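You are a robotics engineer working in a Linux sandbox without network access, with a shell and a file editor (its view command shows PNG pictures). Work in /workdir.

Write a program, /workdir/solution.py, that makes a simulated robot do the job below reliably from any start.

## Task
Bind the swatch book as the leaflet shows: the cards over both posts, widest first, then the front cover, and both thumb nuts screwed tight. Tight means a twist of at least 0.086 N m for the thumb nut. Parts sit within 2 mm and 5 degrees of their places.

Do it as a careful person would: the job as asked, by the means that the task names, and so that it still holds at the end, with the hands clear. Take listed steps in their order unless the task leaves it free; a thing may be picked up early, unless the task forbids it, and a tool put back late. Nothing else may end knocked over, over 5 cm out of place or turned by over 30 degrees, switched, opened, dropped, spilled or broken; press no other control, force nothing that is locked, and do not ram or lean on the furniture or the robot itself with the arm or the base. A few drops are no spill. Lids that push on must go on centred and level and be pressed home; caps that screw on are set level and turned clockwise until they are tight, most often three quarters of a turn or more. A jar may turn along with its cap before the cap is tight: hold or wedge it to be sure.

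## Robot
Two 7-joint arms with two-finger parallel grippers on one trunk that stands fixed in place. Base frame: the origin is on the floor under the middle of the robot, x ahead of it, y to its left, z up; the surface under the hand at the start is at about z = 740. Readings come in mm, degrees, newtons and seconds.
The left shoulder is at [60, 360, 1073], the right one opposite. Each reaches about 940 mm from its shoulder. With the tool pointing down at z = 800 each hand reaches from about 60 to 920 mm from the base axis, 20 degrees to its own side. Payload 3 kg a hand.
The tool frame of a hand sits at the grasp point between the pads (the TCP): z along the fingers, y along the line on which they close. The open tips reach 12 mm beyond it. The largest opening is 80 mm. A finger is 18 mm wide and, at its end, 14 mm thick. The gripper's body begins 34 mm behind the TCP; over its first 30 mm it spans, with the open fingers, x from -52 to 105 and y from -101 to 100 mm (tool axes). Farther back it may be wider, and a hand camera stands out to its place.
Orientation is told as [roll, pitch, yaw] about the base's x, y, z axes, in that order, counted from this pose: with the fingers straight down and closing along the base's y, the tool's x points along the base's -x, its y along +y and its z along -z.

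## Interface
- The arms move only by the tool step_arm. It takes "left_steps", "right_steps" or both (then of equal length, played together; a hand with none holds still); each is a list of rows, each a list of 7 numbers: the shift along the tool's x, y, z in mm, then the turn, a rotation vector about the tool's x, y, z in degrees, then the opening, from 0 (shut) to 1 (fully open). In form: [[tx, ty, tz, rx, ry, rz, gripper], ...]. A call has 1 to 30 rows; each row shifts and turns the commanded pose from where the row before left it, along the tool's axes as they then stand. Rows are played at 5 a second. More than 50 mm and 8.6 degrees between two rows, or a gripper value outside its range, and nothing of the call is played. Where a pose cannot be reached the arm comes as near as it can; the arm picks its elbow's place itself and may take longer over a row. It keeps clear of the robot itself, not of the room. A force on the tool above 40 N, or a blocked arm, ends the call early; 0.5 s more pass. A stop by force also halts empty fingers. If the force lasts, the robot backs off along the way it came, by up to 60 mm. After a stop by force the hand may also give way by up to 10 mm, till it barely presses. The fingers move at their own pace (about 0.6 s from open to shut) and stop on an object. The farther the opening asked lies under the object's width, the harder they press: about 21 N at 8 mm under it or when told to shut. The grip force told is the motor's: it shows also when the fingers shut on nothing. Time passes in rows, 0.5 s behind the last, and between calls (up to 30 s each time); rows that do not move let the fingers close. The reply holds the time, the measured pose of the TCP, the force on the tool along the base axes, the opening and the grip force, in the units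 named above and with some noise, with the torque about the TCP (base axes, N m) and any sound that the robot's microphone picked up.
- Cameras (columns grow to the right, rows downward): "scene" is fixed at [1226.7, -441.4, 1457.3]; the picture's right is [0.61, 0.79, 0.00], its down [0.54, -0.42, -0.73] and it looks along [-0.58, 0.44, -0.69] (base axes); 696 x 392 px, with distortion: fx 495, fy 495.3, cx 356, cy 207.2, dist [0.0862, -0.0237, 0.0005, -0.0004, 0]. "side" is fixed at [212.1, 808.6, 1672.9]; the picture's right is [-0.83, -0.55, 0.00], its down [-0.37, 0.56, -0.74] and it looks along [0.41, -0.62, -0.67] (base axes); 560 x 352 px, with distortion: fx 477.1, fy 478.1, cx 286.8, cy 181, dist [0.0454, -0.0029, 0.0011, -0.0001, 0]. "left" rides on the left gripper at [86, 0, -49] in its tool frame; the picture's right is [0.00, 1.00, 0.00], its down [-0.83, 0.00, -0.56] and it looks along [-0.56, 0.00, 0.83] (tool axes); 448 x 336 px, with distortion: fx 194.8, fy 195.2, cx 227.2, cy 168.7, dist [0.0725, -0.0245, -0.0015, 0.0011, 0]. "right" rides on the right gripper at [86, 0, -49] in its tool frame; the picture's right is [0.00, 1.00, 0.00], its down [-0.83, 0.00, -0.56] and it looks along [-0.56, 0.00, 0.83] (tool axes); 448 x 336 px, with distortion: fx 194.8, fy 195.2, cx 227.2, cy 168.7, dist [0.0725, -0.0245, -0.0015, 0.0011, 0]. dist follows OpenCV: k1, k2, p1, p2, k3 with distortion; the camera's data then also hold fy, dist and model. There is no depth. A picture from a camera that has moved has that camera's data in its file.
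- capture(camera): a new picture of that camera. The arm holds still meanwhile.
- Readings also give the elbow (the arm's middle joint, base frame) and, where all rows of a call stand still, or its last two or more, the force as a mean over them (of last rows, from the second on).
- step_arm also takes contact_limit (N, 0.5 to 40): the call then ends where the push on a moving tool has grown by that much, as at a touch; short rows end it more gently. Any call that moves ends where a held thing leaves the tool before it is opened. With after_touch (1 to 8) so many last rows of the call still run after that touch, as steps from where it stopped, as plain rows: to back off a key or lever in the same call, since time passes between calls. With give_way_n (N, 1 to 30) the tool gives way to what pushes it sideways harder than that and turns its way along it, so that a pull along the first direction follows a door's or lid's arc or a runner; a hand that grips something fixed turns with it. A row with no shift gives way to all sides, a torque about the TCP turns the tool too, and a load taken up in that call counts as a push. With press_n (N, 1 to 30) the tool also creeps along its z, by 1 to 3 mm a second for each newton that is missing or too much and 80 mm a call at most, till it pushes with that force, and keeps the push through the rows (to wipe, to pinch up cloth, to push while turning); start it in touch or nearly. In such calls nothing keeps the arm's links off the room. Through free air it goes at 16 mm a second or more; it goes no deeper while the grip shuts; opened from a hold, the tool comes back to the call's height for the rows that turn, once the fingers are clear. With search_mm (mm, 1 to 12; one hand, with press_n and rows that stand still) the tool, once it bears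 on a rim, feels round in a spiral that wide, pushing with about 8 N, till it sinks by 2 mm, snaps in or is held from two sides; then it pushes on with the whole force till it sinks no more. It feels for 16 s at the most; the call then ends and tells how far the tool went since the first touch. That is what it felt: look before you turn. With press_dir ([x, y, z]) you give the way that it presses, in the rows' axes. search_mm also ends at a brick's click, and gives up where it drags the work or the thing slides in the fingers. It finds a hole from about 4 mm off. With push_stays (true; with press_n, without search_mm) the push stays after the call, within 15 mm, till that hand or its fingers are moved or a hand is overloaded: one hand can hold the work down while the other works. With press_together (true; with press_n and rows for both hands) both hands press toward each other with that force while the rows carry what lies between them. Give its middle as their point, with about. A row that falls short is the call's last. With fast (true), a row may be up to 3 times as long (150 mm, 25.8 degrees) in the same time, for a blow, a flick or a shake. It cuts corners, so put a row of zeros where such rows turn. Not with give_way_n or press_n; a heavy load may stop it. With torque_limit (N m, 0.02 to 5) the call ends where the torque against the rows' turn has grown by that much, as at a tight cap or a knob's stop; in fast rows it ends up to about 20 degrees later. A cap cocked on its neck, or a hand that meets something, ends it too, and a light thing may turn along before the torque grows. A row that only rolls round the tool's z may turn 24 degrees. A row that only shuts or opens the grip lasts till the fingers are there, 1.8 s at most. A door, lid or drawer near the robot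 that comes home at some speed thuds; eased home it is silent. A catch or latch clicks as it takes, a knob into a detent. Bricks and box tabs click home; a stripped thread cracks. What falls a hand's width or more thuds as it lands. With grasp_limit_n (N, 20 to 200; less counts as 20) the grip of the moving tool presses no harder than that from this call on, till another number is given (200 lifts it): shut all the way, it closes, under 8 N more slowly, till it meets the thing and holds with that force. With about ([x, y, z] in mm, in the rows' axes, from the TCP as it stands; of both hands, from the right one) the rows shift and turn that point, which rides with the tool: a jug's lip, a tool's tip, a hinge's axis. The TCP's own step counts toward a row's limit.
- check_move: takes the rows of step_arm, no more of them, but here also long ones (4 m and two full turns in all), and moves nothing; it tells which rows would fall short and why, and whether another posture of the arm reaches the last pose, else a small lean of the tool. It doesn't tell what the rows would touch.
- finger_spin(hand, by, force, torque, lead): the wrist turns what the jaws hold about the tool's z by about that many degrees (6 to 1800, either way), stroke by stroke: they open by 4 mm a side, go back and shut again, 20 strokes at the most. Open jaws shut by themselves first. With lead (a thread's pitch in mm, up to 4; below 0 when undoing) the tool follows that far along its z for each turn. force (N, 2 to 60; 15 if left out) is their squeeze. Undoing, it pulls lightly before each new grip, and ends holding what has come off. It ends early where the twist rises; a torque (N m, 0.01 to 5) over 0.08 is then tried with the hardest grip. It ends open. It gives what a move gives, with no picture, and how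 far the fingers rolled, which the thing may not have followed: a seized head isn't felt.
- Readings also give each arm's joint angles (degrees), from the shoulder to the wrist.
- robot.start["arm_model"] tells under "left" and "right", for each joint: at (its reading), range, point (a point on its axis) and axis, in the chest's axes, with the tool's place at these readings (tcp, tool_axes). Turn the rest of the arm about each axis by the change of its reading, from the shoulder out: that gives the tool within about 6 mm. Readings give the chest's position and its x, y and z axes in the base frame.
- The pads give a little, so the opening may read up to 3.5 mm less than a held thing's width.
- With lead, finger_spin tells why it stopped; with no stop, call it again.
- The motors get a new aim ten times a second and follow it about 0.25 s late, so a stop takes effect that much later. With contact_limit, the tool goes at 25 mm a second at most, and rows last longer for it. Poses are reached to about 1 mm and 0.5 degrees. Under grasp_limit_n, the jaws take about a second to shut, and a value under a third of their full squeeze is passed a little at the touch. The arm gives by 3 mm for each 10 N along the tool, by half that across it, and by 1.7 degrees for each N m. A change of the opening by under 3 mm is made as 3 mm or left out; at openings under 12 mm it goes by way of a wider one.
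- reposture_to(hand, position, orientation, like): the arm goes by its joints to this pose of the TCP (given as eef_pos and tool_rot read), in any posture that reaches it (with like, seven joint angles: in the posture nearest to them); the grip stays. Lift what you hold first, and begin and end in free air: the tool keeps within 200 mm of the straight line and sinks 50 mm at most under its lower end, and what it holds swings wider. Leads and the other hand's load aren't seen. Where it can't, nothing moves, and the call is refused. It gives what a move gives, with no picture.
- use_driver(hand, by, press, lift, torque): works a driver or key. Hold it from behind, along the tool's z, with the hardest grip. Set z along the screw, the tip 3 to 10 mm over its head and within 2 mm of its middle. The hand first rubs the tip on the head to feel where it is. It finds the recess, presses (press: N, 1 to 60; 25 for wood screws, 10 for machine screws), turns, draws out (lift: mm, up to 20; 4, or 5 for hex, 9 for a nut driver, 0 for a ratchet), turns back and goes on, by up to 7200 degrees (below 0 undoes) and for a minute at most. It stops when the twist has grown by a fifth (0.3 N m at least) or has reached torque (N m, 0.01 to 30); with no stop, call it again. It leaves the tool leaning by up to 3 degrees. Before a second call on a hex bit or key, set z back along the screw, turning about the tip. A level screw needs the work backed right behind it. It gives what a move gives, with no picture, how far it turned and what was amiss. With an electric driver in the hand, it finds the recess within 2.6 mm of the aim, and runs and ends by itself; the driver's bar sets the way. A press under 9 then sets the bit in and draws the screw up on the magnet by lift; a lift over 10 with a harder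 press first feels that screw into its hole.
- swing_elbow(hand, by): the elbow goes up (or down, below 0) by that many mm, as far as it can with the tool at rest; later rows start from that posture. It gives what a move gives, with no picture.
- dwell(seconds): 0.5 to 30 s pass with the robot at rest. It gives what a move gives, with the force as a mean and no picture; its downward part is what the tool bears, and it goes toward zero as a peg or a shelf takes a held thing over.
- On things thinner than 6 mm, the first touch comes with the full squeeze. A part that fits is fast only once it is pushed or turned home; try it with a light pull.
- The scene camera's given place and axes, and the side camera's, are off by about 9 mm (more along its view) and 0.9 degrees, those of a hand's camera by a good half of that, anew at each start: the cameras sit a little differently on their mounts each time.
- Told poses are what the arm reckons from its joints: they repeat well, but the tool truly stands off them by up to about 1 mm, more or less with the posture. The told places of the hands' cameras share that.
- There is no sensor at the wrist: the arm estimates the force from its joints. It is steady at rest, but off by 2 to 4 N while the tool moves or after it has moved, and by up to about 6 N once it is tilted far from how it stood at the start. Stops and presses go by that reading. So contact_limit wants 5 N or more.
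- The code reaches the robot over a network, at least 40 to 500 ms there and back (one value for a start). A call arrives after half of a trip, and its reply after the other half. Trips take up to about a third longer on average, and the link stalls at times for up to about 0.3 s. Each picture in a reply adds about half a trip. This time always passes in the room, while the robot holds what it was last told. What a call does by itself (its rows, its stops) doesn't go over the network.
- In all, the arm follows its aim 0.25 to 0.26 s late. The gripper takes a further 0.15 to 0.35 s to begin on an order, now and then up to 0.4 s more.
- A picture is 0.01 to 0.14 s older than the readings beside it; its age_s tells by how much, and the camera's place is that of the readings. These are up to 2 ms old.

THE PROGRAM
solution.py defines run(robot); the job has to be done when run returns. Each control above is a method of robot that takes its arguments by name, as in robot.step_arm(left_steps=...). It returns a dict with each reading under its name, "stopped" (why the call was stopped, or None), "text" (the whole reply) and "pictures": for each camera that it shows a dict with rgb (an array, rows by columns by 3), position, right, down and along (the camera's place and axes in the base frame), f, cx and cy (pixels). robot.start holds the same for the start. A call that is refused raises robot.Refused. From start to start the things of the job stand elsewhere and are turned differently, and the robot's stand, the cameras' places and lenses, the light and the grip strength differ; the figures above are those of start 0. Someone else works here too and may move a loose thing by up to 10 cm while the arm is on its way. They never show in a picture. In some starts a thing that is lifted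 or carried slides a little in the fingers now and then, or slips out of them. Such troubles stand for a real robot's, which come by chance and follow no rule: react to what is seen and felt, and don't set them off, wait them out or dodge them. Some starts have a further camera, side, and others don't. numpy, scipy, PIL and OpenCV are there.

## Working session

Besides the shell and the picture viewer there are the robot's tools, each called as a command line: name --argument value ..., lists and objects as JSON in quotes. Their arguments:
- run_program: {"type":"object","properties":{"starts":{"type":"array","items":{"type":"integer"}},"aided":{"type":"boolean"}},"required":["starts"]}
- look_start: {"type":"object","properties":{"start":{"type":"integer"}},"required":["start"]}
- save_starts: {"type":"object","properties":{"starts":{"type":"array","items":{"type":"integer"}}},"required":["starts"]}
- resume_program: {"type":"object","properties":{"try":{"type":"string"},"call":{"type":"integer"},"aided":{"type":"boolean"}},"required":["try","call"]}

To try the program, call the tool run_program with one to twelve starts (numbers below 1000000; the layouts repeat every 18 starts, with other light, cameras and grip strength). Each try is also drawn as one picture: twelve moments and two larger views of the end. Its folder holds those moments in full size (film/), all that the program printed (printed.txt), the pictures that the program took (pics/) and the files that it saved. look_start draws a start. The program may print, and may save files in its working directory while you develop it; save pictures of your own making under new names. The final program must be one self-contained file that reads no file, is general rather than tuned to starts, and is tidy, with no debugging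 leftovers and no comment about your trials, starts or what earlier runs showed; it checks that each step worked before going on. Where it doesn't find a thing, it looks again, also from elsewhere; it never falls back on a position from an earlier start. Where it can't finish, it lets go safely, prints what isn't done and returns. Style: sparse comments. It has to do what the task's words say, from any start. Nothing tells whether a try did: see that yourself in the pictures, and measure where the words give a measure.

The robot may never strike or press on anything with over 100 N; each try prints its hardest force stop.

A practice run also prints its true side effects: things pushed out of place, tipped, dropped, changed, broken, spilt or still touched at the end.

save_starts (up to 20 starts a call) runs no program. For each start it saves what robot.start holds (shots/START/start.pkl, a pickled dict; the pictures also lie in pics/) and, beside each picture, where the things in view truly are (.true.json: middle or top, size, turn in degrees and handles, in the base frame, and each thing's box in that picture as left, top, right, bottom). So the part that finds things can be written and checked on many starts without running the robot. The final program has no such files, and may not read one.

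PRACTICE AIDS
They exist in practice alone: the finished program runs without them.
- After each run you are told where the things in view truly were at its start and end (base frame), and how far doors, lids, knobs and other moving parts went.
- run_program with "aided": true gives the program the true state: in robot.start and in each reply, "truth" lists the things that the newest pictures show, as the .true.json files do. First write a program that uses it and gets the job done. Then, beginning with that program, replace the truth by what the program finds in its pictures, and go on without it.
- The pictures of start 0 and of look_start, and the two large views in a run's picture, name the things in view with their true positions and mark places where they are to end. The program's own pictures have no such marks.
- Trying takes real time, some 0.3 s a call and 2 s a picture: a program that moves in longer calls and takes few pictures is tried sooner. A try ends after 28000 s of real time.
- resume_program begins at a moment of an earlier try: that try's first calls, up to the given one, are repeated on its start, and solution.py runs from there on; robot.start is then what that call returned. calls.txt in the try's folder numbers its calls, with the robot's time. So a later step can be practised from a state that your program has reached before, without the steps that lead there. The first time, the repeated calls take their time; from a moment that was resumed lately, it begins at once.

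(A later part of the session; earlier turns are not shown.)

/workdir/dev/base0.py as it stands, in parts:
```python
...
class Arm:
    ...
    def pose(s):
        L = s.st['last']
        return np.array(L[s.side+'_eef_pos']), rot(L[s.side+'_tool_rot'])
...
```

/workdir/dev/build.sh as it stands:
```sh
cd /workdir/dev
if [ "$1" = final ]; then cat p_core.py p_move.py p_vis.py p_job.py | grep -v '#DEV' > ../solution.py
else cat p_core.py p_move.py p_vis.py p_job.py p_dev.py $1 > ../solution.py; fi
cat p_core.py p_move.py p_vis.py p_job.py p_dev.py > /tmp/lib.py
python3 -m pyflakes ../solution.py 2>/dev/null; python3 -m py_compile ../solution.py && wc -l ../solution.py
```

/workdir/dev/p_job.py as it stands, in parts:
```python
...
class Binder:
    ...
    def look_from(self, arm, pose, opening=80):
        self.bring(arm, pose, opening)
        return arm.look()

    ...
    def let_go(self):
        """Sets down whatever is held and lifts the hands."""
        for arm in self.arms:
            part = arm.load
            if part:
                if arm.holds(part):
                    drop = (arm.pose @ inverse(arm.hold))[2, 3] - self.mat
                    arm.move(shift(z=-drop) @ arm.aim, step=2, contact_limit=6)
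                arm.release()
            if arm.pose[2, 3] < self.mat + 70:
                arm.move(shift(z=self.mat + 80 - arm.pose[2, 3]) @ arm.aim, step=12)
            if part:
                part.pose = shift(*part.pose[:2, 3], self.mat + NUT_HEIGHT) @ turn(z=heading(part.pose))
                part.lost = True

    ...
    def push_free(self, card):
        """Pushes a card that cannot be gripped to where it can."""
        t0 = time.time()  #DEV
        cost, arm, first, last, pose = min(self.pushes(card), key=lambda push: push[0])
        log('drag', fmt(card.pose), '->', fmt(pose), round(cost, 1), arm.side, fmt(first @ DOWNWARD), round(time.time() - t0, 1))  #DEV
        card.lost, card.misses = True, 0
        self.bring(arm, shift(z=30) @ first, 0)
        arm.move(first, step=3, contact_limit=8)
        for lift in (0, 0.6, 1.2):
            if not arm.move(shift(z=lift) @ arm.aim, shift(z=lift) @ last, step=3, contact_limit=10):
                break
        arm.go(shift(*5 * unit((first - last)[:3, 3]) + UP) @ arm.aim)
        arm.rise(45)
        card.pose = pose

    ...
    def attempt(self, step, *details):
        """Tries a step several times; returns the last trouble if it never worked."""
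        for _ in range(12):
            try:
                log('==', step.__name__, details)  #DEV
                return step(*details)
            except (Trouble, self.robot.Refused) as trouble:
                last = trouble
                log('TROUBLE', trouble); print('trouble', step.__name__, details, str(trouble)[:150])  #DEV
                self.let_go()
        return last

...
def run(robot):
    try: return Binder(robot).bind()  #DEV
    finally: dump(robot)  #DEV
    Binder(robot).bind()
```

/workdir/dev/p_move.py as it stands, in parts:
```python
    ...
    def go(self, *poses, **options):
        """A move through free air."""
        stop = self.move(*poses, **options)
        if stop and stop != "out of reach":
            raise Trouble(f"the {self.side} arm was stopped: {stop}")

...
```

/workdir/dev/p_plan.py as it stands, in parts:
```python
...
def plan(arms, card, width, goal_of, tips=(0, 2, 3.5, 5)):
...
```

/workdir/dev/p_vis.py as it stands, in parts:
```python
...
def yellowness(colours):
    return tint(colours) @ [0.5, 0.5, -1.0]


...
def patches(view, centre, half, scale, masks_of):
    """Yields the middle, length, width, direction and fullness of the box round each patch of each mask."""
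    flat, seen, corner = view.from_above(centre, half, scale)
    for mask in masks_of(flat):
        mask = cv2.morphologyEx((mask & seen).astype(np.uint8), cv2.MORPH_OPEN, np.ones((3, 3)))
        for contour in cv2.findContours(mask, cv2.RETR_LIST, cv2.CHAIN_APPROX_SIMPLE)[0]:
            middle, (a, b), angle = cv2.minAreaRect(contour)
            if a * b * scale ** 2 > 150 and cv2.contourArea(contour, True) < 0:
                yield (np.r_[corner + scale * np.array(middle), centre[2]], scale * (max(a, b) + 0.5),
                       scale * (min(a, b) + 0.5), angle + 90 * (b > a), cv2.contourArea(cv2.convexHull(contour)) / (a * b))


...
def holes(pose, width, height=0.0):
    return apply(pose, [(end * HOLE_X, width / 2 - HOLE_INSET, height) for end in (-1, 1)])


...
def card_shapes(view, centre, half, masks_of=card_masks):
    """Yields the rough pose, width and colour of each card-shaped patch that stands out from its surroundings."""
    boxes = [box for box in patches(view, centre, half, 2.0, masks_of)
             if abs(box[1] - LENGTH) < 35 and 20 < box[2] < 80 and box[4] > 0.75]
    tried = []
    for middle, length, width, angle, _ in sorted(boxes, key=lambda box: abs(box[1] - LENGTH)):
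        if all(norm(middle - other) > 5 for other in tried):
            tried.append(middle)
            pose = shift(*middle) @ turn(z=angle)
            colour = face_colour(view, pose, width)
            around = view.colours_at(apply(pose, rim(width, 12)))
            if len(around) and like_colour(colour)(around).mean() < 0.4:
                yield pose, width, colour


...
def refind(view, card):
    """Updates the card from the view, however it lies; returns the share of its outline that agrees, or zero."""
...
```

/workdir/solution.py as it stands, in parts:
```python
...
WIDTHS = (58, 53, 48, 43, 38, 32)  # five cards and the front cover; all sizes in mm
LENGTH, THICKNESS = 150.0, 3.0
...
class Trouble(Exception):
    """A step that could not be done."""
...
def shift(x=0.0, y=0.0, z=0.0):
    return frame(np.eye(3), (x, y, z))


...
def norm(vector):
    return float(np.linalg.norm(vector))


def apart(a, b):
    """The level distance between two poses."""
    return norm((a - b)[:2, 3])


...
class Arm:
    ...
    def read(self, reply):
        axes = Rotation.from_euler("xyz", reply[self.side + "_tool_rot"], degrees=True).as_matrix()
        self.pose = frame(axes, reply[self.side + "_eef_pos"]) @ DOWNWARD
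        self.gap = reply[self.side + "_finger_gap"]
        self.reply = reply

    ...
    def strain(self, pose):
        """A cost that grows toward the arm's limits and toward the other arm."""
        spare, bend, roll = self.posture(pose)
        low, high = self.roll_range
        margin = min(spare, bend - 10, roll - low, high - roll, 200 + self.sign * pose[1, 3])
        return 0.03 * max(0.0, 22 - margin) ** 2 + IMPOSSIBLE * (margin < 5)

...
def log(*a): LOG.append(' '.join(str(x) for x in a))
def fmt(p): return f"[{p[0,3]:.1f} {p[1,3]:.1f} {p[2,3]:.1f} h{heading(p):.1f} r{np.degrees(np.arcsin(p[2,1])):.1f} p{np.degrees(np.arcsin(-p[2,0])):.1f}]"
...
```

run_program --starts '[54,59,62,74,81,79]' --aided true

```text
start 54: the program ran to its end; ended at 1073 s after 456 calls; force stops 0; side effects: none; picture: runs/025_start54/film.png
truly, at the start (base frame, mm): purple swatch card middle [760.0, -255.0, 755.0], turned 0.0 degrees; orange swatch card middle [665.0, 245.0, 755.0], turned -90.0 degrees; green swatch card middle [855.0, 245.0, 755.0], turned -90.0 degrees; yellow swatch card middle [760.0, -345.0, 755.0], turned 0.0 degrees; red swatch card middle [760.0, -165.0, 755.0], turned 0.0 degrees; front cover middle [760.0, 245.0, 755.0], turned -90.0 degrees; thumb nut middle [675.0, 42.0, 752.0], turned -90.0 degrees; thumb nut middle [675.0, -52.0, 752.0], turned -90.0 degrees; swatch project board middle [760.0, -5.0, 747.0], turned -90.0 degrees; back cover middle [790.0, -5.0, 761.0], turned -90.0 degrees
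truly, at the end (base frame, mm): purple swatch card middle [793.0, -6.0, 751.0], turned -90.0 degrees; orange swatch card middle [795.0, -6.0, 754.0], turned -90.0 degrees; green swatch card middle [798.0, -5.0, 757.0], turned -90.0 degrees; yellow swatch card middle [801.0, -5.0, 760.0], turned -90.0 degrees; red swatch card middle [803.0, -5.0, 763.0], turned -90.0 degrees; front cover middle [807.0, -5.0, 766.0], turned -90.0 degrees; thumb nut middle [810.0, -58.0, 774.0], turned -126.0 degrees; thumb nut middle [811.0, 46.0, 774.0], turned -117.0 degrees
trouble bind_card (43,) the right arm was stopped: stopped in row 5 (right hand): the held thing left the tool; the commanded pose is now the measured one
trouble fasten_nut (0,) something is in the way of the fingers
The swatch book is bound.

start 59: the program ran to its end; ended at 890 s after 393 calls; force stops 0; side effects: none; picture: runs/025_start59/film.png
truly, at the start (base frame, mm): purple swatch card middle [710.0, -205.0, 755.0], turned 0.0 degrees; orange swatch card middle [615.0, 295.0, 755.0], turned -90.0 degrees; green swatch card middle [805.0, 295.0, 755.0], turned -90.0 degrees; yellow swatch card middle [710.0, -295.0, 755.0], turned 0.0 degrees; red swatch card middle [710.0, -115.0, 755.0], turned 0.0 degrees; front cover middle [710.0, 295.0, 755.0], turned -90.0 degrees; thumb nut middle [644.0, 94.0, 752.0], turned 60.0 degrees; thumb nut middle [633.0, 11.0, 752.0], turned -152.0 degrees; swatch project board middle [710.0, 45.0, 747.0], turned -90.0 degrees; back cover middle [740.0, 45.0, 761.0], turned -90.0 degrees
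truly, at the end (base frame, mm): purple swatch card middle [742.0, 44.0, 751.0], turned -90.0 degrees; orange swatch card middle [745.0, 44.0, 754.0], turned -90.0 degrees; green swatch card middle [747.0, 43.0, 757.0], turned -90.0 degrees; yellow swatch card middle [750.0, 44.0, 760.0], turned -90.0 degrees; red swatch card middle [752.0, 44.0, 763.0], turned -90.0 degrees; front cover middle [755.0, 44.0, 766.0], turned -90.0 degrees; thumb nut middle [760.0, 96.0, 774.0], turned 27.0 degrees; thumb nut middle [760.0, -8.0, 774.0], turned 174.0 degrees; swatch project board middle [710.0, 44.0, 747.0], turned -90.0 degrees; back cover middle [740.0, 44.0, 761.0], turned -90.0 degrees
The swatch book is bound.

start 62: the program ran to its end; ended at 1128 s after 414 calls; force stops 0; side effects: none; picture: runs/025_start62/film.png
truly, at the start (base frame, mm): purple swatch card middle [760.0, -155.0, 755.0], turned 0.0 degrees; orange swatch card middle [665.0, 345.0, 755.0], turned -90.0 degrees; green swatch card middle [855.0, 345.0, 755.0], turned -90.0 degrees; yellow swatch card middle [760.0, -245.0, 755.0], turned 0.0 degrees; red swatch card middle [760.0, -65.0, 755.0], turned 0.0 degrees; front cover middle [760.0, 345.0, 755.0], turned -90.0 degrees; thumb nut middle [682.0, 162.0, 752.0], turned 132.0 degrees; thumb nut middle [675.0, 48.0, 752.0], turned -90.0 degrees; swatch project board middle [760.0, 95.0, 747.0], turned -90.0 degrees; back cover middle [790.0, 95.0, 761.0], turned -90.0 degrees
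truly, at the end (base frame, mm): purple swatch card middle [793.0, 94.0, 751.0], turned -91.0 degrees; orange swatch card middle [796.0, 94.0, 754.0], turned -91.0 degrees; green swatch card middle [798.0, 95.0, 757.0], turned -91.0 degrees; yellow swatch card middle [801.0, 94.0, 760.0], turned -91.0 degrees; red swatch card middle [803.0, 95.0, 763.0], turned -90.0 degrees; front cover middle [806.0, 95.0, 766.0], turned -91.0 degrees; thumb nut middle [810.0, 147.0, 774.0], turned 110.0 degrees; thumb nut middle [810.0, 43.0, 774.0], turned -118.0 degrees; swatch project board middle [760.0, 95.0, 747.0], turned -90.0 degrees; back cover middle [790.0, 95.0, 761.0], turned -90.0 degrees
The swatch book is bound.

start 74: the program ran to its end; ended at 931 s after 418 calls; force stops 0; side effects: none; picture: runs/025_start74/film.png
truly, at the start (base frame, mm): purple swatch card middle [710.0, -355.0, 755.0], turned 0.0 degrees; orange swatch card middle [615.0, 145.0, 755.0], turned -90.0 degrees; green swatch card middle [805.0, 145.0, 755.0], turned -90.0 degrees; yellow swatch card middle [710.0, -445.0, 755.0], turned 0.0 degrees; red swatch card middle [710.0, -265.0, 755.0], turned 0.0 degrees; front cover middle [710.0, 145.0, 755.0], turned -90.0 degrees; thumb nut middle [625.0, -58.0, 752.0], turned -90.0 degrees; thumb nut middle [612.0, -128.0, 752.0], turned 70.0 degrees; swatch project board middle [710.0, -105.0, 747.0], turned -90.0 degrees; back cover middle [740.0, -105.0, 761.0], turned -90.0 degrees
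truly, at the end (base frame, mm): purple swatch card middle [742.0, -105.0, 751.0], turned -90.0 degrees; orange swatch card middle [745.0, -105.0, 754.0], turned -90.0 degrees; green swatch card middle [747.0, -105.0, 757.0], turned -90.0 degrees; yellow swatch card middle [750.0, -105.0, 760.0], turned -90.0 degrees; red swatch card middle [752.0, -105.0, 763.0], turned -90.0 degrees; front cover middle [755.0, -106.0, 766.0], turned -90.0 degrees; thumb nut middle [760.0, -53.0, 774.0], turned -124.0 degrees; thumb nut middle [759.0, -157.0, 774.0], turned 34.0 degrees; swatch project board middle [709.0, -105.0, 747.0], turned -90.0 degrees; back cover middle [739.0, -105.0, 761.0], turned -90.0 degrees
trouble bind_card (53,) the right arm was stopped: stopped in row 5 (right hand): the held thing left the tool; the commanded pose is now the measured one
The swatch book is bound.

start 81: the program ran to its end; ended at 1364 s after 485 calls; force stops 0; side effects: none; picture: runs/025_start81/film.png
truly, at the start (base frame, mm): purple swatch card middle [760.0, -305.0, 755.0], turned 0.0 degrees; orange swatch card middle [665.0, 195.0, 755.0], turned -90.0 degrees; green swatch card middle [855.0, 195.0, 755.0], turned -90.0 degrees; yellow swatch card middle [760.0, -395.0, 755.0], turned 0.0 degrees; red swatch card middle [760.0, -215.0, 755.0], turned 0.0 degrees; front cover middle [760.0, 195.0, 755.0], turned -90.0 degrees; thumb nut middle [675.0, -8.0, 752.0], turned -90.0 degrees; thumb nut middle [678.0, -71.0, 752.0], turned 41.0 degrees; swatch project board middle [760.0, -55.0, 747.0], turned -90.0 degrees; back cover middle [790.0, -55.0, 761.0], turned -90.0 degrees
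truly, at the end (base frame, mm): purple swatch card middle [793.0, -56.0, 751.0], turned -90.0 degrees; orange swatch card middle [795.0, -56.0, 754.0], turned -90.0 degrees; green swatch card middle [798.0, -56.0, 757.0], turned -90.0 degrees; yellow swatch card middle [800.0, -55.0, 760.0], turned -90.0 degrees; red swatch card middle [802.0, -55.0, 763.0], turned -90.0 degrees; front cover middle [805.0, -55.0, 766.0], turned -90.0 degrees; thumb nut middle [810.0, -4.0, 774.0], turned -127.0 degrees; thumb nut middle [809.0, -108.0, 774.0], turned 1.0 degrees; swatch project board middle [760.0, -55.0, 747.0], turned -90.0 degrees; back cover middle [790.0, -55.0, 761.0], turned -90.0 degrees
trouble bind_card (53,) the right arm was stopped: stopped in row 5 (right hand): the held thing left the tool; the commanded pose is now the measured one
trouble bind_card (53,) the card slipped
The swatch book is bound.

start 79: the program ran to its end; ended at 1057 s after 415 calls; force stops 0; side effects: none; picture: runs/025_start79/film.png
truly, at the start (base frame, mm): purple swatch card middle [710.0, -155.0, 755.0], turned 0.0 degrees; orange swatch card middle [615.0, 345.0, 755.0], turned -90.0 degrees; green swatch card middle [805.0, 345.0, 755.0], turned -90.0 degrees; yellow swatch card middle [710.0, -245.0, 755.0], turned 0.0 degrees; red swatch card middle [710.0, -65.0, 755.0], turned 0.0 degrees; front cover middle [710.0, 345.0, 755.0], turned -90.0 degrees; thumb nut middle [625.0, 142.0, 752.0], turned -90.0 degrees; thumb nut middle [608.0, 56.0, 752.0], turned -13.0 degrees; swatch project board middle [710.0, 95.0, 747.0], turned -90.0 degrees; back cover middle [740.0, 95.0, 761.0], turned -90.0 degrees
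truly, at the end (base frame, mm): purple swatch card middle [742.0, 93.0, 751.0], turned -90.0 degrees; orange swatch card middle [745.0, 93.0, 754.0], turned -90.0 degrees; green swatch card middle [748.0, 94.0, 757.0], turned -90.0 degrees; yellow swatch card middle [750.0, 94.0, 760.0], turned -90.0 degrees; red swatch card middle [753.0, 93.0, 763.0], turned -90.0 degrees; front cover middle [756.0, 93.0, 766.0], turned -90.0 degrees; thumb nut middle [760.0, 146.0, 774.0], turned -120.0 degrees; thumb nut middle [760.0, 42.0, 774.0], turned -48.0 degrees; swatch project board middle [710.0, 94.0, 747.0], turned -90.0 degrees; back cover middle [740.0, 94.0, 761.0], turned -90.0 degrees
The swatch book is bound.
```

View /workdir/runs/024_start59/film.png

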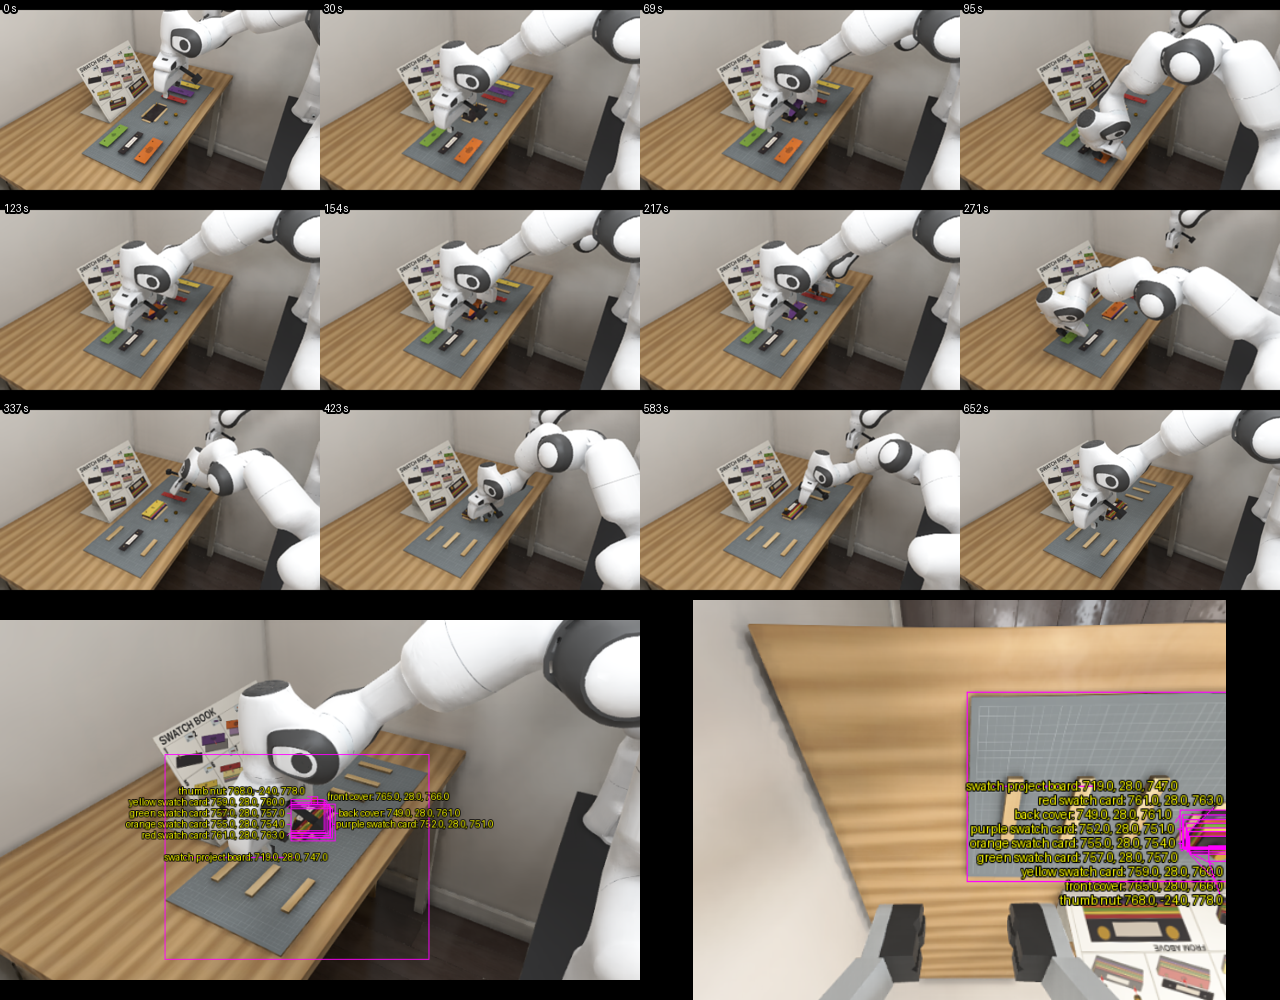

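```bash
cd /workdir; for s in 54 59 62 74 81 79; do f=runs/025_start$s/log.txt; echo "--- $s leant $(grep -c leant $f) stops $(grep -c 'changed by as much' $f) held $(grep -c '^held [01]' $f) $(grep -E '^turned' $f | tr '\n' ' ') $(grep -o 'rolled: [0-9.]* strokes: .' $f | tr '\n' ' ')"; done; grep -B9 -A16 'TROUBLE something' runs/025_start54/log.txt | sed -E 's/ E \[[-0-9, ]*\]//' | cut -c1-190;  grep -B12 -A6 'TROUBLE the card slipped' runs/025_start81/log.txt | sed -E 's/ E \[[-0-9, ]*\]//' | cut -c1-220; ls runs/024_start59 runs/024_start59/film
```

```text
--- 54 leant 0 stops 1 held 19 turned 25 False turned 8 True turned 27 False turned 10 True  rolled: 1.0 strokes: 2 rolled: 0.0 strokes: 2 
--- 59 leant 0 stops 0 held 18 turned 26 False turned 8 True turned 26 False turned 7 True  rolled: 1.0 strokes: 2 rolled: 1.0 strokes: 2 
--- 62 leant 0 stops 0 held 19 turned 27 False turned 9 True turned 26 False turned 8 True  rolled: 1.0 strokes: 2 rolled: 1.0 strokes: 2 
--- 74 leant 0 stops 1 held 18 turned 25 False turned 9 True turned 26 False turned 8 True  rolled: 1.0 strokes: 2 rolled: 2.0 strokes: 2 
--- 81 leant 0 stops 1 held 21 turned 27 False turned 10 True turned 27 False turned 10 True  rolled: 1.0 strokes: 2 rolled: 1.0 strokes: 2 
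--- 79 leant 0 stops 0 held 18 turned 26 False turned 9 True turned 26 False turned 10 True  rolled: 1.0 strokes: 2 rolled: 1.0 strokes: 2 
# 50 side_views
nut [674.99 -52.05 757.88] [0. 0. 1.] 0.83
bore 0.98
plan nut 18.4 left [-0.8 -0.1 4.1 h7.3 r0.0 p-16.0] 0.0 [0. 0. 1.]
   . l 366.0 [674.2, -51.9, 806.4] [-0.1, -15.9, 7.5] e [ 0.   0.3 -0.6] F [1.6, 0.7, -1.6] g 31.7 0.1
   . l 368.2 [674.7, -52.2, 779.6] [0.0, -15.9, 7.5] e [ 0.5 -0.  -0.4] F [1.1, 0.7, 0.1] g 31.7 0.0
   . l 369.5 [674.8, -52.2, 779.7] [-0.1, -15.9, 7.5] e [ 0.6 -0.  -0.3] F [1.0, 0.8, 0.0] g 31.7 0.0
   . l 370.8 [674.1, -51.9, 779.4] [-0.1, -15.9, 7.5] e [-0.1  0.3 -0.6] F [1.1, 0.4, -0.9] g 31.7 0.1
   . l 372.7 [674.4, -52.7, 771.9] [0.1, -15.9, 7.5] e [ 0.2 -0.5  9.9] F [-0.4, 0.9, 1.3] g 31.7 0.0 stopped in row 6 (left hand): the force on the tool changed by as much as was asked; the
TROUBLE something is in the way of the fingers
   . l 374.9 [673.8, -51.7, 825.1] [-0.1, -15.9, 7.5] e [-0.6  1.  -0.9] F [0.8, 0.9, -2.1] g 31.7 0.0
== fasten_nut (0,)
   . l 378.8 [808.6, 47.7, 809.1] [0.1, -15.9, -64.9] e [-0.4  0.1 -1. ] F [1.1, -0.4, -1.1] g 59.5 0.1
# 51 side_views
   . l 383.1 [808.3, 46.8, 809.1] [0.2, -16.1, 19.1] e [-0.3  0.2 -1. ] F [0.6, -0.1, 0.0] g 59.5 0.0
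# 52 side_views
nut [814.92  51.73 779.31] [ 0.27 -0.49  0.83] 0.11
post [809.35  46.88 775.99] [809.87  47.84 775.74] 0.57
plan nut 34.4 left [-0.3 0.8 4.1 h-67.6 r0.0 p-16.0] 0.0 [0. 0. 1.]
   . l 388.1 [674.5, -51.0, 855.4] [0.1, 12.1, -33.9] e [-0.5  1.1 -0.6] F [-2.0, 0.3, -0.1] g 79.7 0.0
# 53 look_down
   . l 392.7 [675.5, -50.7, 805.3] [0.2, -16.0, -75.8] e [-0.2  0.9 -0.8] F [-0.5, 0.5, -1.0] g 61.7 0.1
# 54 side_views
   . l 397.0 [674.6, -51.7, 805.5] [0.2, -16.1, 7.9] e [-0.5  0.8 -0.6] F [0.5, 0.8, -0.1] g 61.7 0.1
# 55 side_views
nut [674.87 -51.81 758.17] [0. 0. 1.] 0.91
threaded? [[-81.9, 159.6, -9.5], [-81.5, 159.6, -9.5]]
   . r 149.7 [714.1, 73.5, 803.8] [-0.3, 0.0, 90.5] e [ 0.1 -0.7  1. ] F [0.2, -1.8, 0.2] g 66.8 0.2
   . r 152.1 [714.2, 73.9, 776.2] [-0.3, 0.0, 90.5] e [ 0.2 -0.3  0.4] F [-0.6, -3.4, 0.2] g 66.8 0.1
   . r 154.6 [714.2, 74.4, 758.6] [-0.3, 0.0, 90.5] e [0.2 0.2 0.8] F [0.4, -1.6, 0.2] g 66.8 0.1
   . r 157.5 [714.1, 74.4, 758.6] [-0.3, 0.0, 90.5] e [0.1 0.2 0.8] F [0.3, -1.6, 0.2] g 52.1 18.7
   . r 159.7 [714.1, 73.7, 803.0] [-0.3, 0.0, 90.5] e [ 0.1 -0.5  0.8] F [0.1, -1.8, -1.5] g 52.1 19.7
# 19 held_card
held 0.98 [713.7 102.9 793.3 h-89.5 r0.5 p0.2] slid [0.6 -0.2 0.2 h-0.0 r0.2 p0.3]
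   . r 162.2 [730.3, 42.0, 802.9] [-0.4, 0.0, 90.6] e [-0.1 -0.4  0.5] F [0.1, -4.1, -0.1] g 52.1 19.0
   . r 164.4 [745.5, 13.0, 803.5] [-0.2, 0.3, 90.5] e [-50.3  97.5   0.1] F [-0.2, -1.1, -1.5] g 44.7 0.0 stopped in row 1 (right hand): the held thing left the tool; the commanded pose is now the measured one
# 20 held_card
held 0.52 [749.3 42.2 782.6 h-83.0 r4.0 p-20.4] slid [-0.0 4.1 -11.0 h6.6 r3.6 p-20.3]
TROUBLE the card slipped
   . r 168.1 [745.5, 13.0, 803.2] [-0.2, 0.2, 90.5] e [ 0.   0.  -0.3] F [0.1, -1.6, -1.3] g 66.8 0.0
   . r 169.9 [745.5, 13.0, 826.5] [-0.2, 0.2, 90.5] e [0.  0.  0.2] F [1.3, -2.0, -1.6] g 66.8 0.0
== bind_card (53,)
   . r 174.3 [600.5, -379.8, 980.4] [0.0, -0.1, 0.3] e [0.5 0.2 0.4] F [-0.4, -2.8, 0.7] g 66.8 0.0
   . l 178.3 [746.9, 43.5, 894.8] [0.3, 12.0, -24.4] e [ 1.9  1.3 -1.2] F [-1.0, 0.5, -0.8] g 80.0 0.0
   . l 180.0 [745.2, 42.1, 896.3] [0.3, 12.0, -24.9] e [ 0.2 -0.1  0.3] F [-1.1, -0.1, -0.5] g 80.0 0.0
runs/024_start59:
calls.txt
data.pkl
film
film.png
log.txt
pics
printed.txt
solution.py

runs/024_start59/film:
00_0s.png
01_30s.png
02_69s.png
03_95s.png
04_123s.png
05_154s.png
06_217s.png
07_271s.png
08_337s.png
09_423s.png
10_583s.png
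11_652s.png
```

```bash
cd /workdir/dev; cat ../runs/02[345]*/log.txt | grep -oiE 'sound[^;]*|heard[^;]*|crack|thud' | sort | uniq -c | head; sed -i 's/round_/tries/g' p_job.py; sed -i 's/except (Trouble, self.robot.Refused) as trouble/except (Trouble, self.robot.Refused, ValueError) as trouble/' p_job.py; sh build.sh final; awk 'length>120{print FNR": "length": "$0}' ../solution.py; python3 -m pyflakes ../solution.py; python3 -m pycodestyle --max-line-length=120 ../solution.py 2>&1 | head; python3 - <<'E'
import re,ast
s=open('/workdir/solution.py').read()
t=ast.parse(s)
names=[n.name for n in ast.walk(t) if isinstance(n,(ast.FunctionDef,ast.ClassDef))]+[n.id for n in ast.walk(t) if isinstance(n,ast.Name) and n.id.isupper()]+[n.attr for n in ast.walk(t) if isinstance(n,ast.Attribute) and isinstance(n.ctx,ast.Store)]
print([n for n in set(names) if len(re.findall(r'\b'+n+r'\b',s))<2])
E
grep -n '#' ../solution.py | grep -v -- '-----'
```

```text
1369 ../solution.py
378: 123:                        scale * (min(a, b) + 0.5), angle + 90 * (b > a), cv2.contourArea(cv2.convexHull(contour)) / (a * b))
571: 121:             if face.max() < 0.8 * mat.max() and strips[0] > 1.1 * mat[0] and yellowness(strips) > yellowness(mat) + 0.05:
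768: 121:         caught = edge[0] and min(norm((hole - post)[:2]) for hole in holes(poses[-1], card.width) for post in posts) < 10
1033: 125:                     cost = costs[best] + 0.05 * abs(offset) + 0.02 * abs(lean) + 0.3 * (arm.strain(first) + arm.strain(last))
1080: 124:             if card is seen and plan[0] is arm and apart(plan[1], arm.pose) < 45 and plan[1][:3, 1] @ arm.pose[:3, 1] > 0.9:
1258: 123:         """Feels for the post until the held nut has sunk to that height, and lets go: a seated nut would lift the book."""
python3.13: No module named pycodestyle
[]
13:WIDTHS = (58, 53, 48, 43, 38, 32)  # five cards and the front cover; all sizes in mm
18:POST_SHAPE, NUT_SHAPE = (2.1, 8.7), (9.15, 10.8)  # radius and height of what shows as brass
19:NUT_SINK, PITCH = 4.0, 0.7  # how far a nut drops over its post, and its thread
21:MAT, MAT_MIDDLE = (800.0, 300.0, 6.0), (0.0, -30.0)  # its middle is told from the back cover
23:SQUEEZE, TEST_TWIST = 22.0, 0.11  # N, N m
1304:        for angle in (45, 30):  # the pads may slide off a corner of the knurl
python3.13: No module named pyflakes
```

```bash
cd /workdir/dev; python3 - <<'E'
def rep(p,a,b):
    s=open(p).read(); assert s.count(a)==1,(p,a); open(p,'w').write(s.replace(a,b))
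rep('p_vis.py','''                yield (np.r_[corner + scale * np.array(middle), centre[2]], scale * (max(a, b) + 0.5),
                       scale * (min(a, b) + 0.5), angle + 90 * (b > a), cv2.contourArea(cv2.convexHull(contour)) / (a * b))
''','''                fullness = cv2.contourArea(cv2.convexHull(contour)) / (a * b)
                yield (np.r_[corner + scale * np.array(middle), centre[2]], scale * (max(a, b) + 0.5),
                       scale * (min(a, b) + 0.5), angle + 90 * (b > a), fullness)
''')
rep('p_vis.py','''            if face.max() < 0.8 * mat.max() and strips[0] > 1.1 * mat[0] and yellowness(strips) > yellowness(mat) + 0.05:
''','''            wooden = strips[0] > 1.1 * mat[0] and yellowness(strips) > yellowness(mat) + 0.05
            if wooden and face.max() < 0.8 * mat.max():
''')
rep('p_job.py','''        caught = edge[0] and min(norm((hole - post)[:2]) for hole in holes(poses[-1], card.width) for post in posts) < 10
        if caught or (ground''','''        to_post = min(norm((hole - post)[:2]) for hole in holes(poses[-1], card.width) for post in posts)
        if (edge[0] and to_post < 10) or (ground''')
rep('p_job.py','''                for arm in self.arms:
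                    cost = costs[best] + 0.05 * abs(offset) + 0.02 * abs(lean) + 0.3 * (arm.strain(first) + arm.strain(last))
                    yield cost, arm, first, last, poses[best]
''','''                cost = costs[best] + 0.05 * abs(offset) + 0.02 * abs(lean)
                for arm in self.arms:
                    yield cost + 0.3 * (arm.strain(first) + arm.strain(last)), arm, first, last, poses[best]
''')
rep('p_job.py','''            if card is seen and plan[0] is arm and apart(plan[1], arm.pose) < 45 and plan[1][:3, 1] @ arm.pose[:3, 1] > 0.9:
                return card, plan
            arm = plan[0]
            share = refind(self.look_from(arm, shift(z=50) @ plan[1]), card)
''','''            chosen, pose = plan[:2]
            if card is seen and chosen is arm and apart(pose, arm.pose) < 45 and pose[:3, 1] @ arm.pose[:3, 1] > 0.9:
                return card, plan
            arm = chosen
            share = refind(self.look_from(arm, shift(z=50) @ pose), card)
''')
rep('p_job.py','''        """Feels for the post until the held nut has sunk to that height, and lets go: a seated nut would lift the book."""''','''        """Feels for the post till the nut has sunk to that height, and lets go: a seated nut would lift the book."""''')
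E
sh build.sh final; awk 'length>120{print FNR": "length": "$0}' ../solution.py; python3 - <<'E'
import ast
s=open('/workdir/solution.py').read(); t=ast.parse(s)
for f in ast.walk(t):
    if isinstance(f,ast.FunctionDef):
        st={n.id for n in ast.walk(f) if isinstance(n,ast.Name) and isinstance(n.ctx,ast.Store)}|{a.arg for a in f.args.args}
        ld={n.id for n in ast.walk(f) if isinstance(n,ast.Name) and isinstance(n.ctx,ast.Load)}
        if st-ld-{'_'}: print(f.name,st-ld-{'_'})
import builtins
defined={n.id for n in ast.walk(t) if isinstance(n,ast.Name) and isinstance(n.ctx,ast.Store)}|{n.arg for n in ast.walk(t) if isinstance(n,ast.arg)}|{n.name for n in ast.walk(t) if isinstance(n,(ast.FunctionDef,ast.ClassDef,ast.ExceptHandler))}|{(a.asname or a.name) for n in ast.walk(t) if isinstance(n,(ast.Import,ast.ImportFrom)) for a in n.names}|set(dir(builtins))
print('undefined',{n.id for n in ast.walk(t) if isinstance(n,ast.Name)}-defined)
E
sed -n '1060,1175p;1335,1375p' ../solution.py
```

```text
1372 ../solution.py
card_shapes {'length'}
rows {'self'}
over_posts {'self'}
threaded {'self'}
push_free {'cost'}
held_card {'self'}
held_nut {'self'}
stroke {'self'}
undefined set()
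        """A card that was seen from near by is sought again from the middle of the mat; others are forgotten."""
        if card.measured and card.trust > 0.8:
            card.pose, card.lost, card.trust = self.book, True, card.trust - 0.2
        else:
            self.cards.remove(card)

    def reach_card(self, width):
        """Brings a hand over the card of that width; returns the card and the plan for gripping it."""
        arm, seen = None, None
        for tries in range(12):
            likely = [card for card in self.cards if abs(card.width - width) < (1 if card.measured else 9)]
            card = min(likely, key=lambda card: abs(card.width - width) - 25 * card.trust, default=None)
            if card is None:
                self.take_stock(self.overview())
                continue
            if card.lost:
                self.search(card)
                continue
            plan = self.plan_card(card, arm)
            if plan is None:
                self.doubt(card)
                continue
            chosen, pose = plan[:2]
            if card is seen and chosen is arm and apart(pose, arm.pose) < 45 and pose[:3, 1] @ arm.pose[:3, 1] > 0.9:
                return card, plan
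            arm = chosen
            share = refind(self.look_from(arm, shift(z=50) @ pose), card)
            card.lost, seen = not share, card if share > 0.85 - 0.05 * tries else None
            if not card.lost:
                known = min(WIDTHS, key=lambda known: abs(known - card.width))
                card.width = known if abs(known - card.width) < 2.5 else card.width
                card.measured, card.trust = True, 1.1
        raise Trouble("it was not found within reach")

    def held_card(self, arm):
        """Measures how the card lies in the fingers; returns the view."""
        card, view = arm.load, arm.look()
        card.pose, share = fit_held_card(view, arm.hold, card.width)
        if not arm.holds(card) or share < 0.6:
            raise Trouble("the card slipped")
        arm.hold = inverse(card.pose) @ arm.pose
        return view

    def card_route(self, arm, goal):
        """A way for the tool that keeps the held card above the posts."""
        lowest = apply(arm.pose @ inverse(arm.hold), rim(arm.load.width))[:, 2].min()
        return arm.route(goal, arm.aim[2, 3] + max(0.0, self.mat + 44 - lowest))

    def carry_card(self, arm, goal):
        """Near the posts it goes slowly and stops at a touch, since a card that droops would push the book along."""
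        path = self.card_route(arm, goal)
        far = list(itertools.takewhile(lambda pose: apart(pose, goal) > 110, path))
        arm.go(*far, rest=0)
        arm.move(*path[len(far):], contact_limit=6)

    def thread_card(self, arm):
        """Lowers the held card over both posts; tells whether that worked."""
        card, offsets = arm.load, [(0, 0), (0, 0), (1.4, 0), (-1.4, 0), (0, 1.4), (0, -1.4)]
        for _ in range(10):
            cost, goal = self.best_goal(arm, card, arm.hold, self.destinations(arm, card))
            if cost > IMPOSSIBLE or apart(goal, arm.book) > 40 or not offsets:
                return False
            goal = shift(*offsets[0]) @ goal @ arm.hold
            if apart(goal, arm.pose) > 15 or tilt(card.pose) > 9:
                self.carry_card(arm, shift(z=22) @ goal)
            else:
                offsets.pop(0)
                arm.settle(shift(z=11) @ goal)
                arm.move(shift(z=self.shortfall(card, goal) - 11) @ arm.aim, step=2, contact_limit=6)
                view = self.held_card(arm)
                if self.threaded(arm, card, POST_HEIGHT + 1.5):
                    if posts_show(view, arm.book):
                        return True
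                    arm.rise(22)
                    return False
                arm.go(shift(z=22) @ goal, step=6)
            self.held_card(arm)
        return False

    def set_aside(self, arm):
        cost, goal = self.best_goal(arm, arm.load, arm.hold, self.free_risers(arm.load))
        if cost > IMPOSSIBLE:
            raise Trouble("there is no place for the card")
        goal = goal @ arm.hold
        arm.go(*self.card_route(arm, shift(z=25) @ goal))
        arm.move(shift(z=0.5) @ goal, step=3, contact_limit=6)
        arm.release()
        arm.rise(40)

    def bind_card(self, width):
        for _ in range(4):
            card, (arm, pose, opening, bite) = self.reach_card(width)
            if not self.seated(arm, card):
                if bite < 1.2 + 4 * abs(card.pose[2, 1]) or card.misses > 1:
                    self.push_free(card)
                    continue
                self.pick(arm, card, pose, opening)
                arm.rise(max(self.mat + 47 - card.pose[2, 3], 14) + LENGTH / 2 * abs(card.pose[2, 0]))
                self.held_card(arm)
                if not self.thread_card(arm):
                    at_book = apart(card.pose, self.book) < 40
                    self.set_aside(arm)
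                    if at_book:
                        self.follow_book(arm)
                    continue
                arm.release()
                arm.rise(35)
                card.pose = self.over_posts(arm, width, len(self.stack) * THICKNESS)
                if not (refind(arm.look(), card) and self.seated(arm, card)):
                    continue
            card.pose = self.over_posts(arm, width, len(self.stack) * THICKNESS)
            self.cards.remove(card)
            self.stack.append(card)
            return
        raise Trouble("it did not go over the posts")

            elif tight and nut.top[2] < lowest + 1.6:
                self.nuts = [other for other in self.nuts if apart(other.pose, nut.pose) > 19]
                self.fastened.append(nut)
                return
            else:
                tight = self.turn_nut(arm, nut.top + np.clip(post - nut.top, -0.4, 0.4) * [1, 1, 0], lowest)
        raise Trouble("the nut did not get tight")

    # ------------------------------------------------------------ the whole

    def attempt(self, step, *details):
        """Tries a step several times; returns the last trouble if it never worked."""
        for _ in range(12):
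            try:
                return step(*details)
            except (Trouble, self.robot.Refused, ValueError) as trouble:
                last = trouble
                self.let_go()
        return last

    def bind(self):
        steps = [("finding the back cover", self.find_book)]
        steps += [(f"the {width} mm card", self.bind_card, width) for width in WIDTHS[:-1]]
        steps += [("the front cover", self.bind_card, WIDTHS[-1]),
                  ("the first thumb nut", self.fasten_nut, 0), ("the second thumb nut", self.fasten_nut, 1)]
        for index, (_, *step) in enumerate(steps):
            trouble = self.attempt(*step)
            if trouble:
                print(f"Not done: {', '.join(name for name, *_ in steps[index:])} ({trouble}).")
                break
        else:
            print("The swatch book is bound.")
        for arm in self.arms:
            self.attempt(arm.park)


def run(robot):
    Binder(robot).bind()
```

```bash
cd /workdir; sed -n '1,6p' runs/025_start81/calls.txt | cut -c1-200; grep -iE 'left the tool|stopped' runs/025_start81/calls.txt | cut -c1-220 | head
```

```text
1 2.6 s step_arm
2 4.9 s step_arm
3 5.4 s capture
4 8.6 s step_arm
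5 11.6 s step_arm
6 12.1 s capture
```

```bash
cd /workdir/dev; python3 - <<'E'
def rep(p,a,b):
    s=open(p).read(); assert s.count(a)==1,(p,a); open(p,'w').write(s.replace(a,b))
rep('p_vis.py',"for middle, length, width, angle, _ in sorted(boxes, key=lambda box: abs(box[1] - LENGTH)):","for middle, _, width, angle, _ in sorted(boxes, key=lambda box: abs(box[1] - LENGTH)):")
rep('p_job.py',"cost, arm, first, last, pose = min(self.pushes","_, arm, first, last, pose = min(self.pushes")
rep('p_job.py',"fmt(pose), round(cost, 1), arm.side, fmt(first","fmt(pose), round(_, 1), arm.side, fmt(first")
s=open('p_job.py').read()
old=s[s.index('    def attempt('):s.index('def run(robot)')]
new='''    def attempt(self, name, step, *details):
        """Tries a step several times; tells whether it worked."""
        for _ in range(12):
            try:
                log('==', step.__name__, details)  #DEV
                step(*details)
                return True
            except (Trouble, self.robot.Refused, ValueError) as trouble:
                log('TROUBLE', trouble)  #DEV
                print(f"Setback with {name}: {trouble}.")
                self.let_go()
        return False

    def bind(self):
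        steps = [("finding the back cover", self.find_book)]
        steps += [(f"the {width} mm card", self.bind_card, width) for width in WIDTHS[:-1]]
        steps += [("the front cover", self.bind_card, WIDTHS[-1]),
                  ("the first thumb nut", self.fasten_nut, 0), ("the second thumb nut", self.fasten_nut, 1)]
        while steps and self.attempt(*steps[0]):
            steps.pop(0)
        for arm in self.arms:
            self.attempt(f"parking the {arm.side} arm", arm.park)
        print(f"Not done: {', '.join(name for name, *_ in steps)}." if steps else "The swatch book is bound.")


'''
open('p_job.py','w').write(s.replace(old,new))
rep('p_move.py','''raise Trouble(f"the {self.side} arm was stopped: {stop}")''','''raise Trouble(stop.split(";")[0])''')
E
sh build.sh final; cp ../solution.py sol_final1.py; grep -nE 'log|DEV|time\.|pickle|open\(' ../solution.py
```

```text
1369 ../solution.py
342:    logs = np.log(np.asarray(colours) + 20)
343:    return logs - logs.mean(-1, keepdims=True)
352:        shading = np.log((colours.mean(-1) + 20) / (colour.mean() + 20))
373:        mask = cv2.morphologyEx((mask & seen).astype(np.uint8), cv2.MORPH_OPEN, np.ones((3, 3)))
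387:    return np.sign(misses) * scale * np.sqrt(np.log1p((misses / scale) ** 2))
677:        return trial.share + 0.05 * (trial is fit) - 2 * min(0.1, np.log(open_face(views, trial)[2] + 20).std())
```

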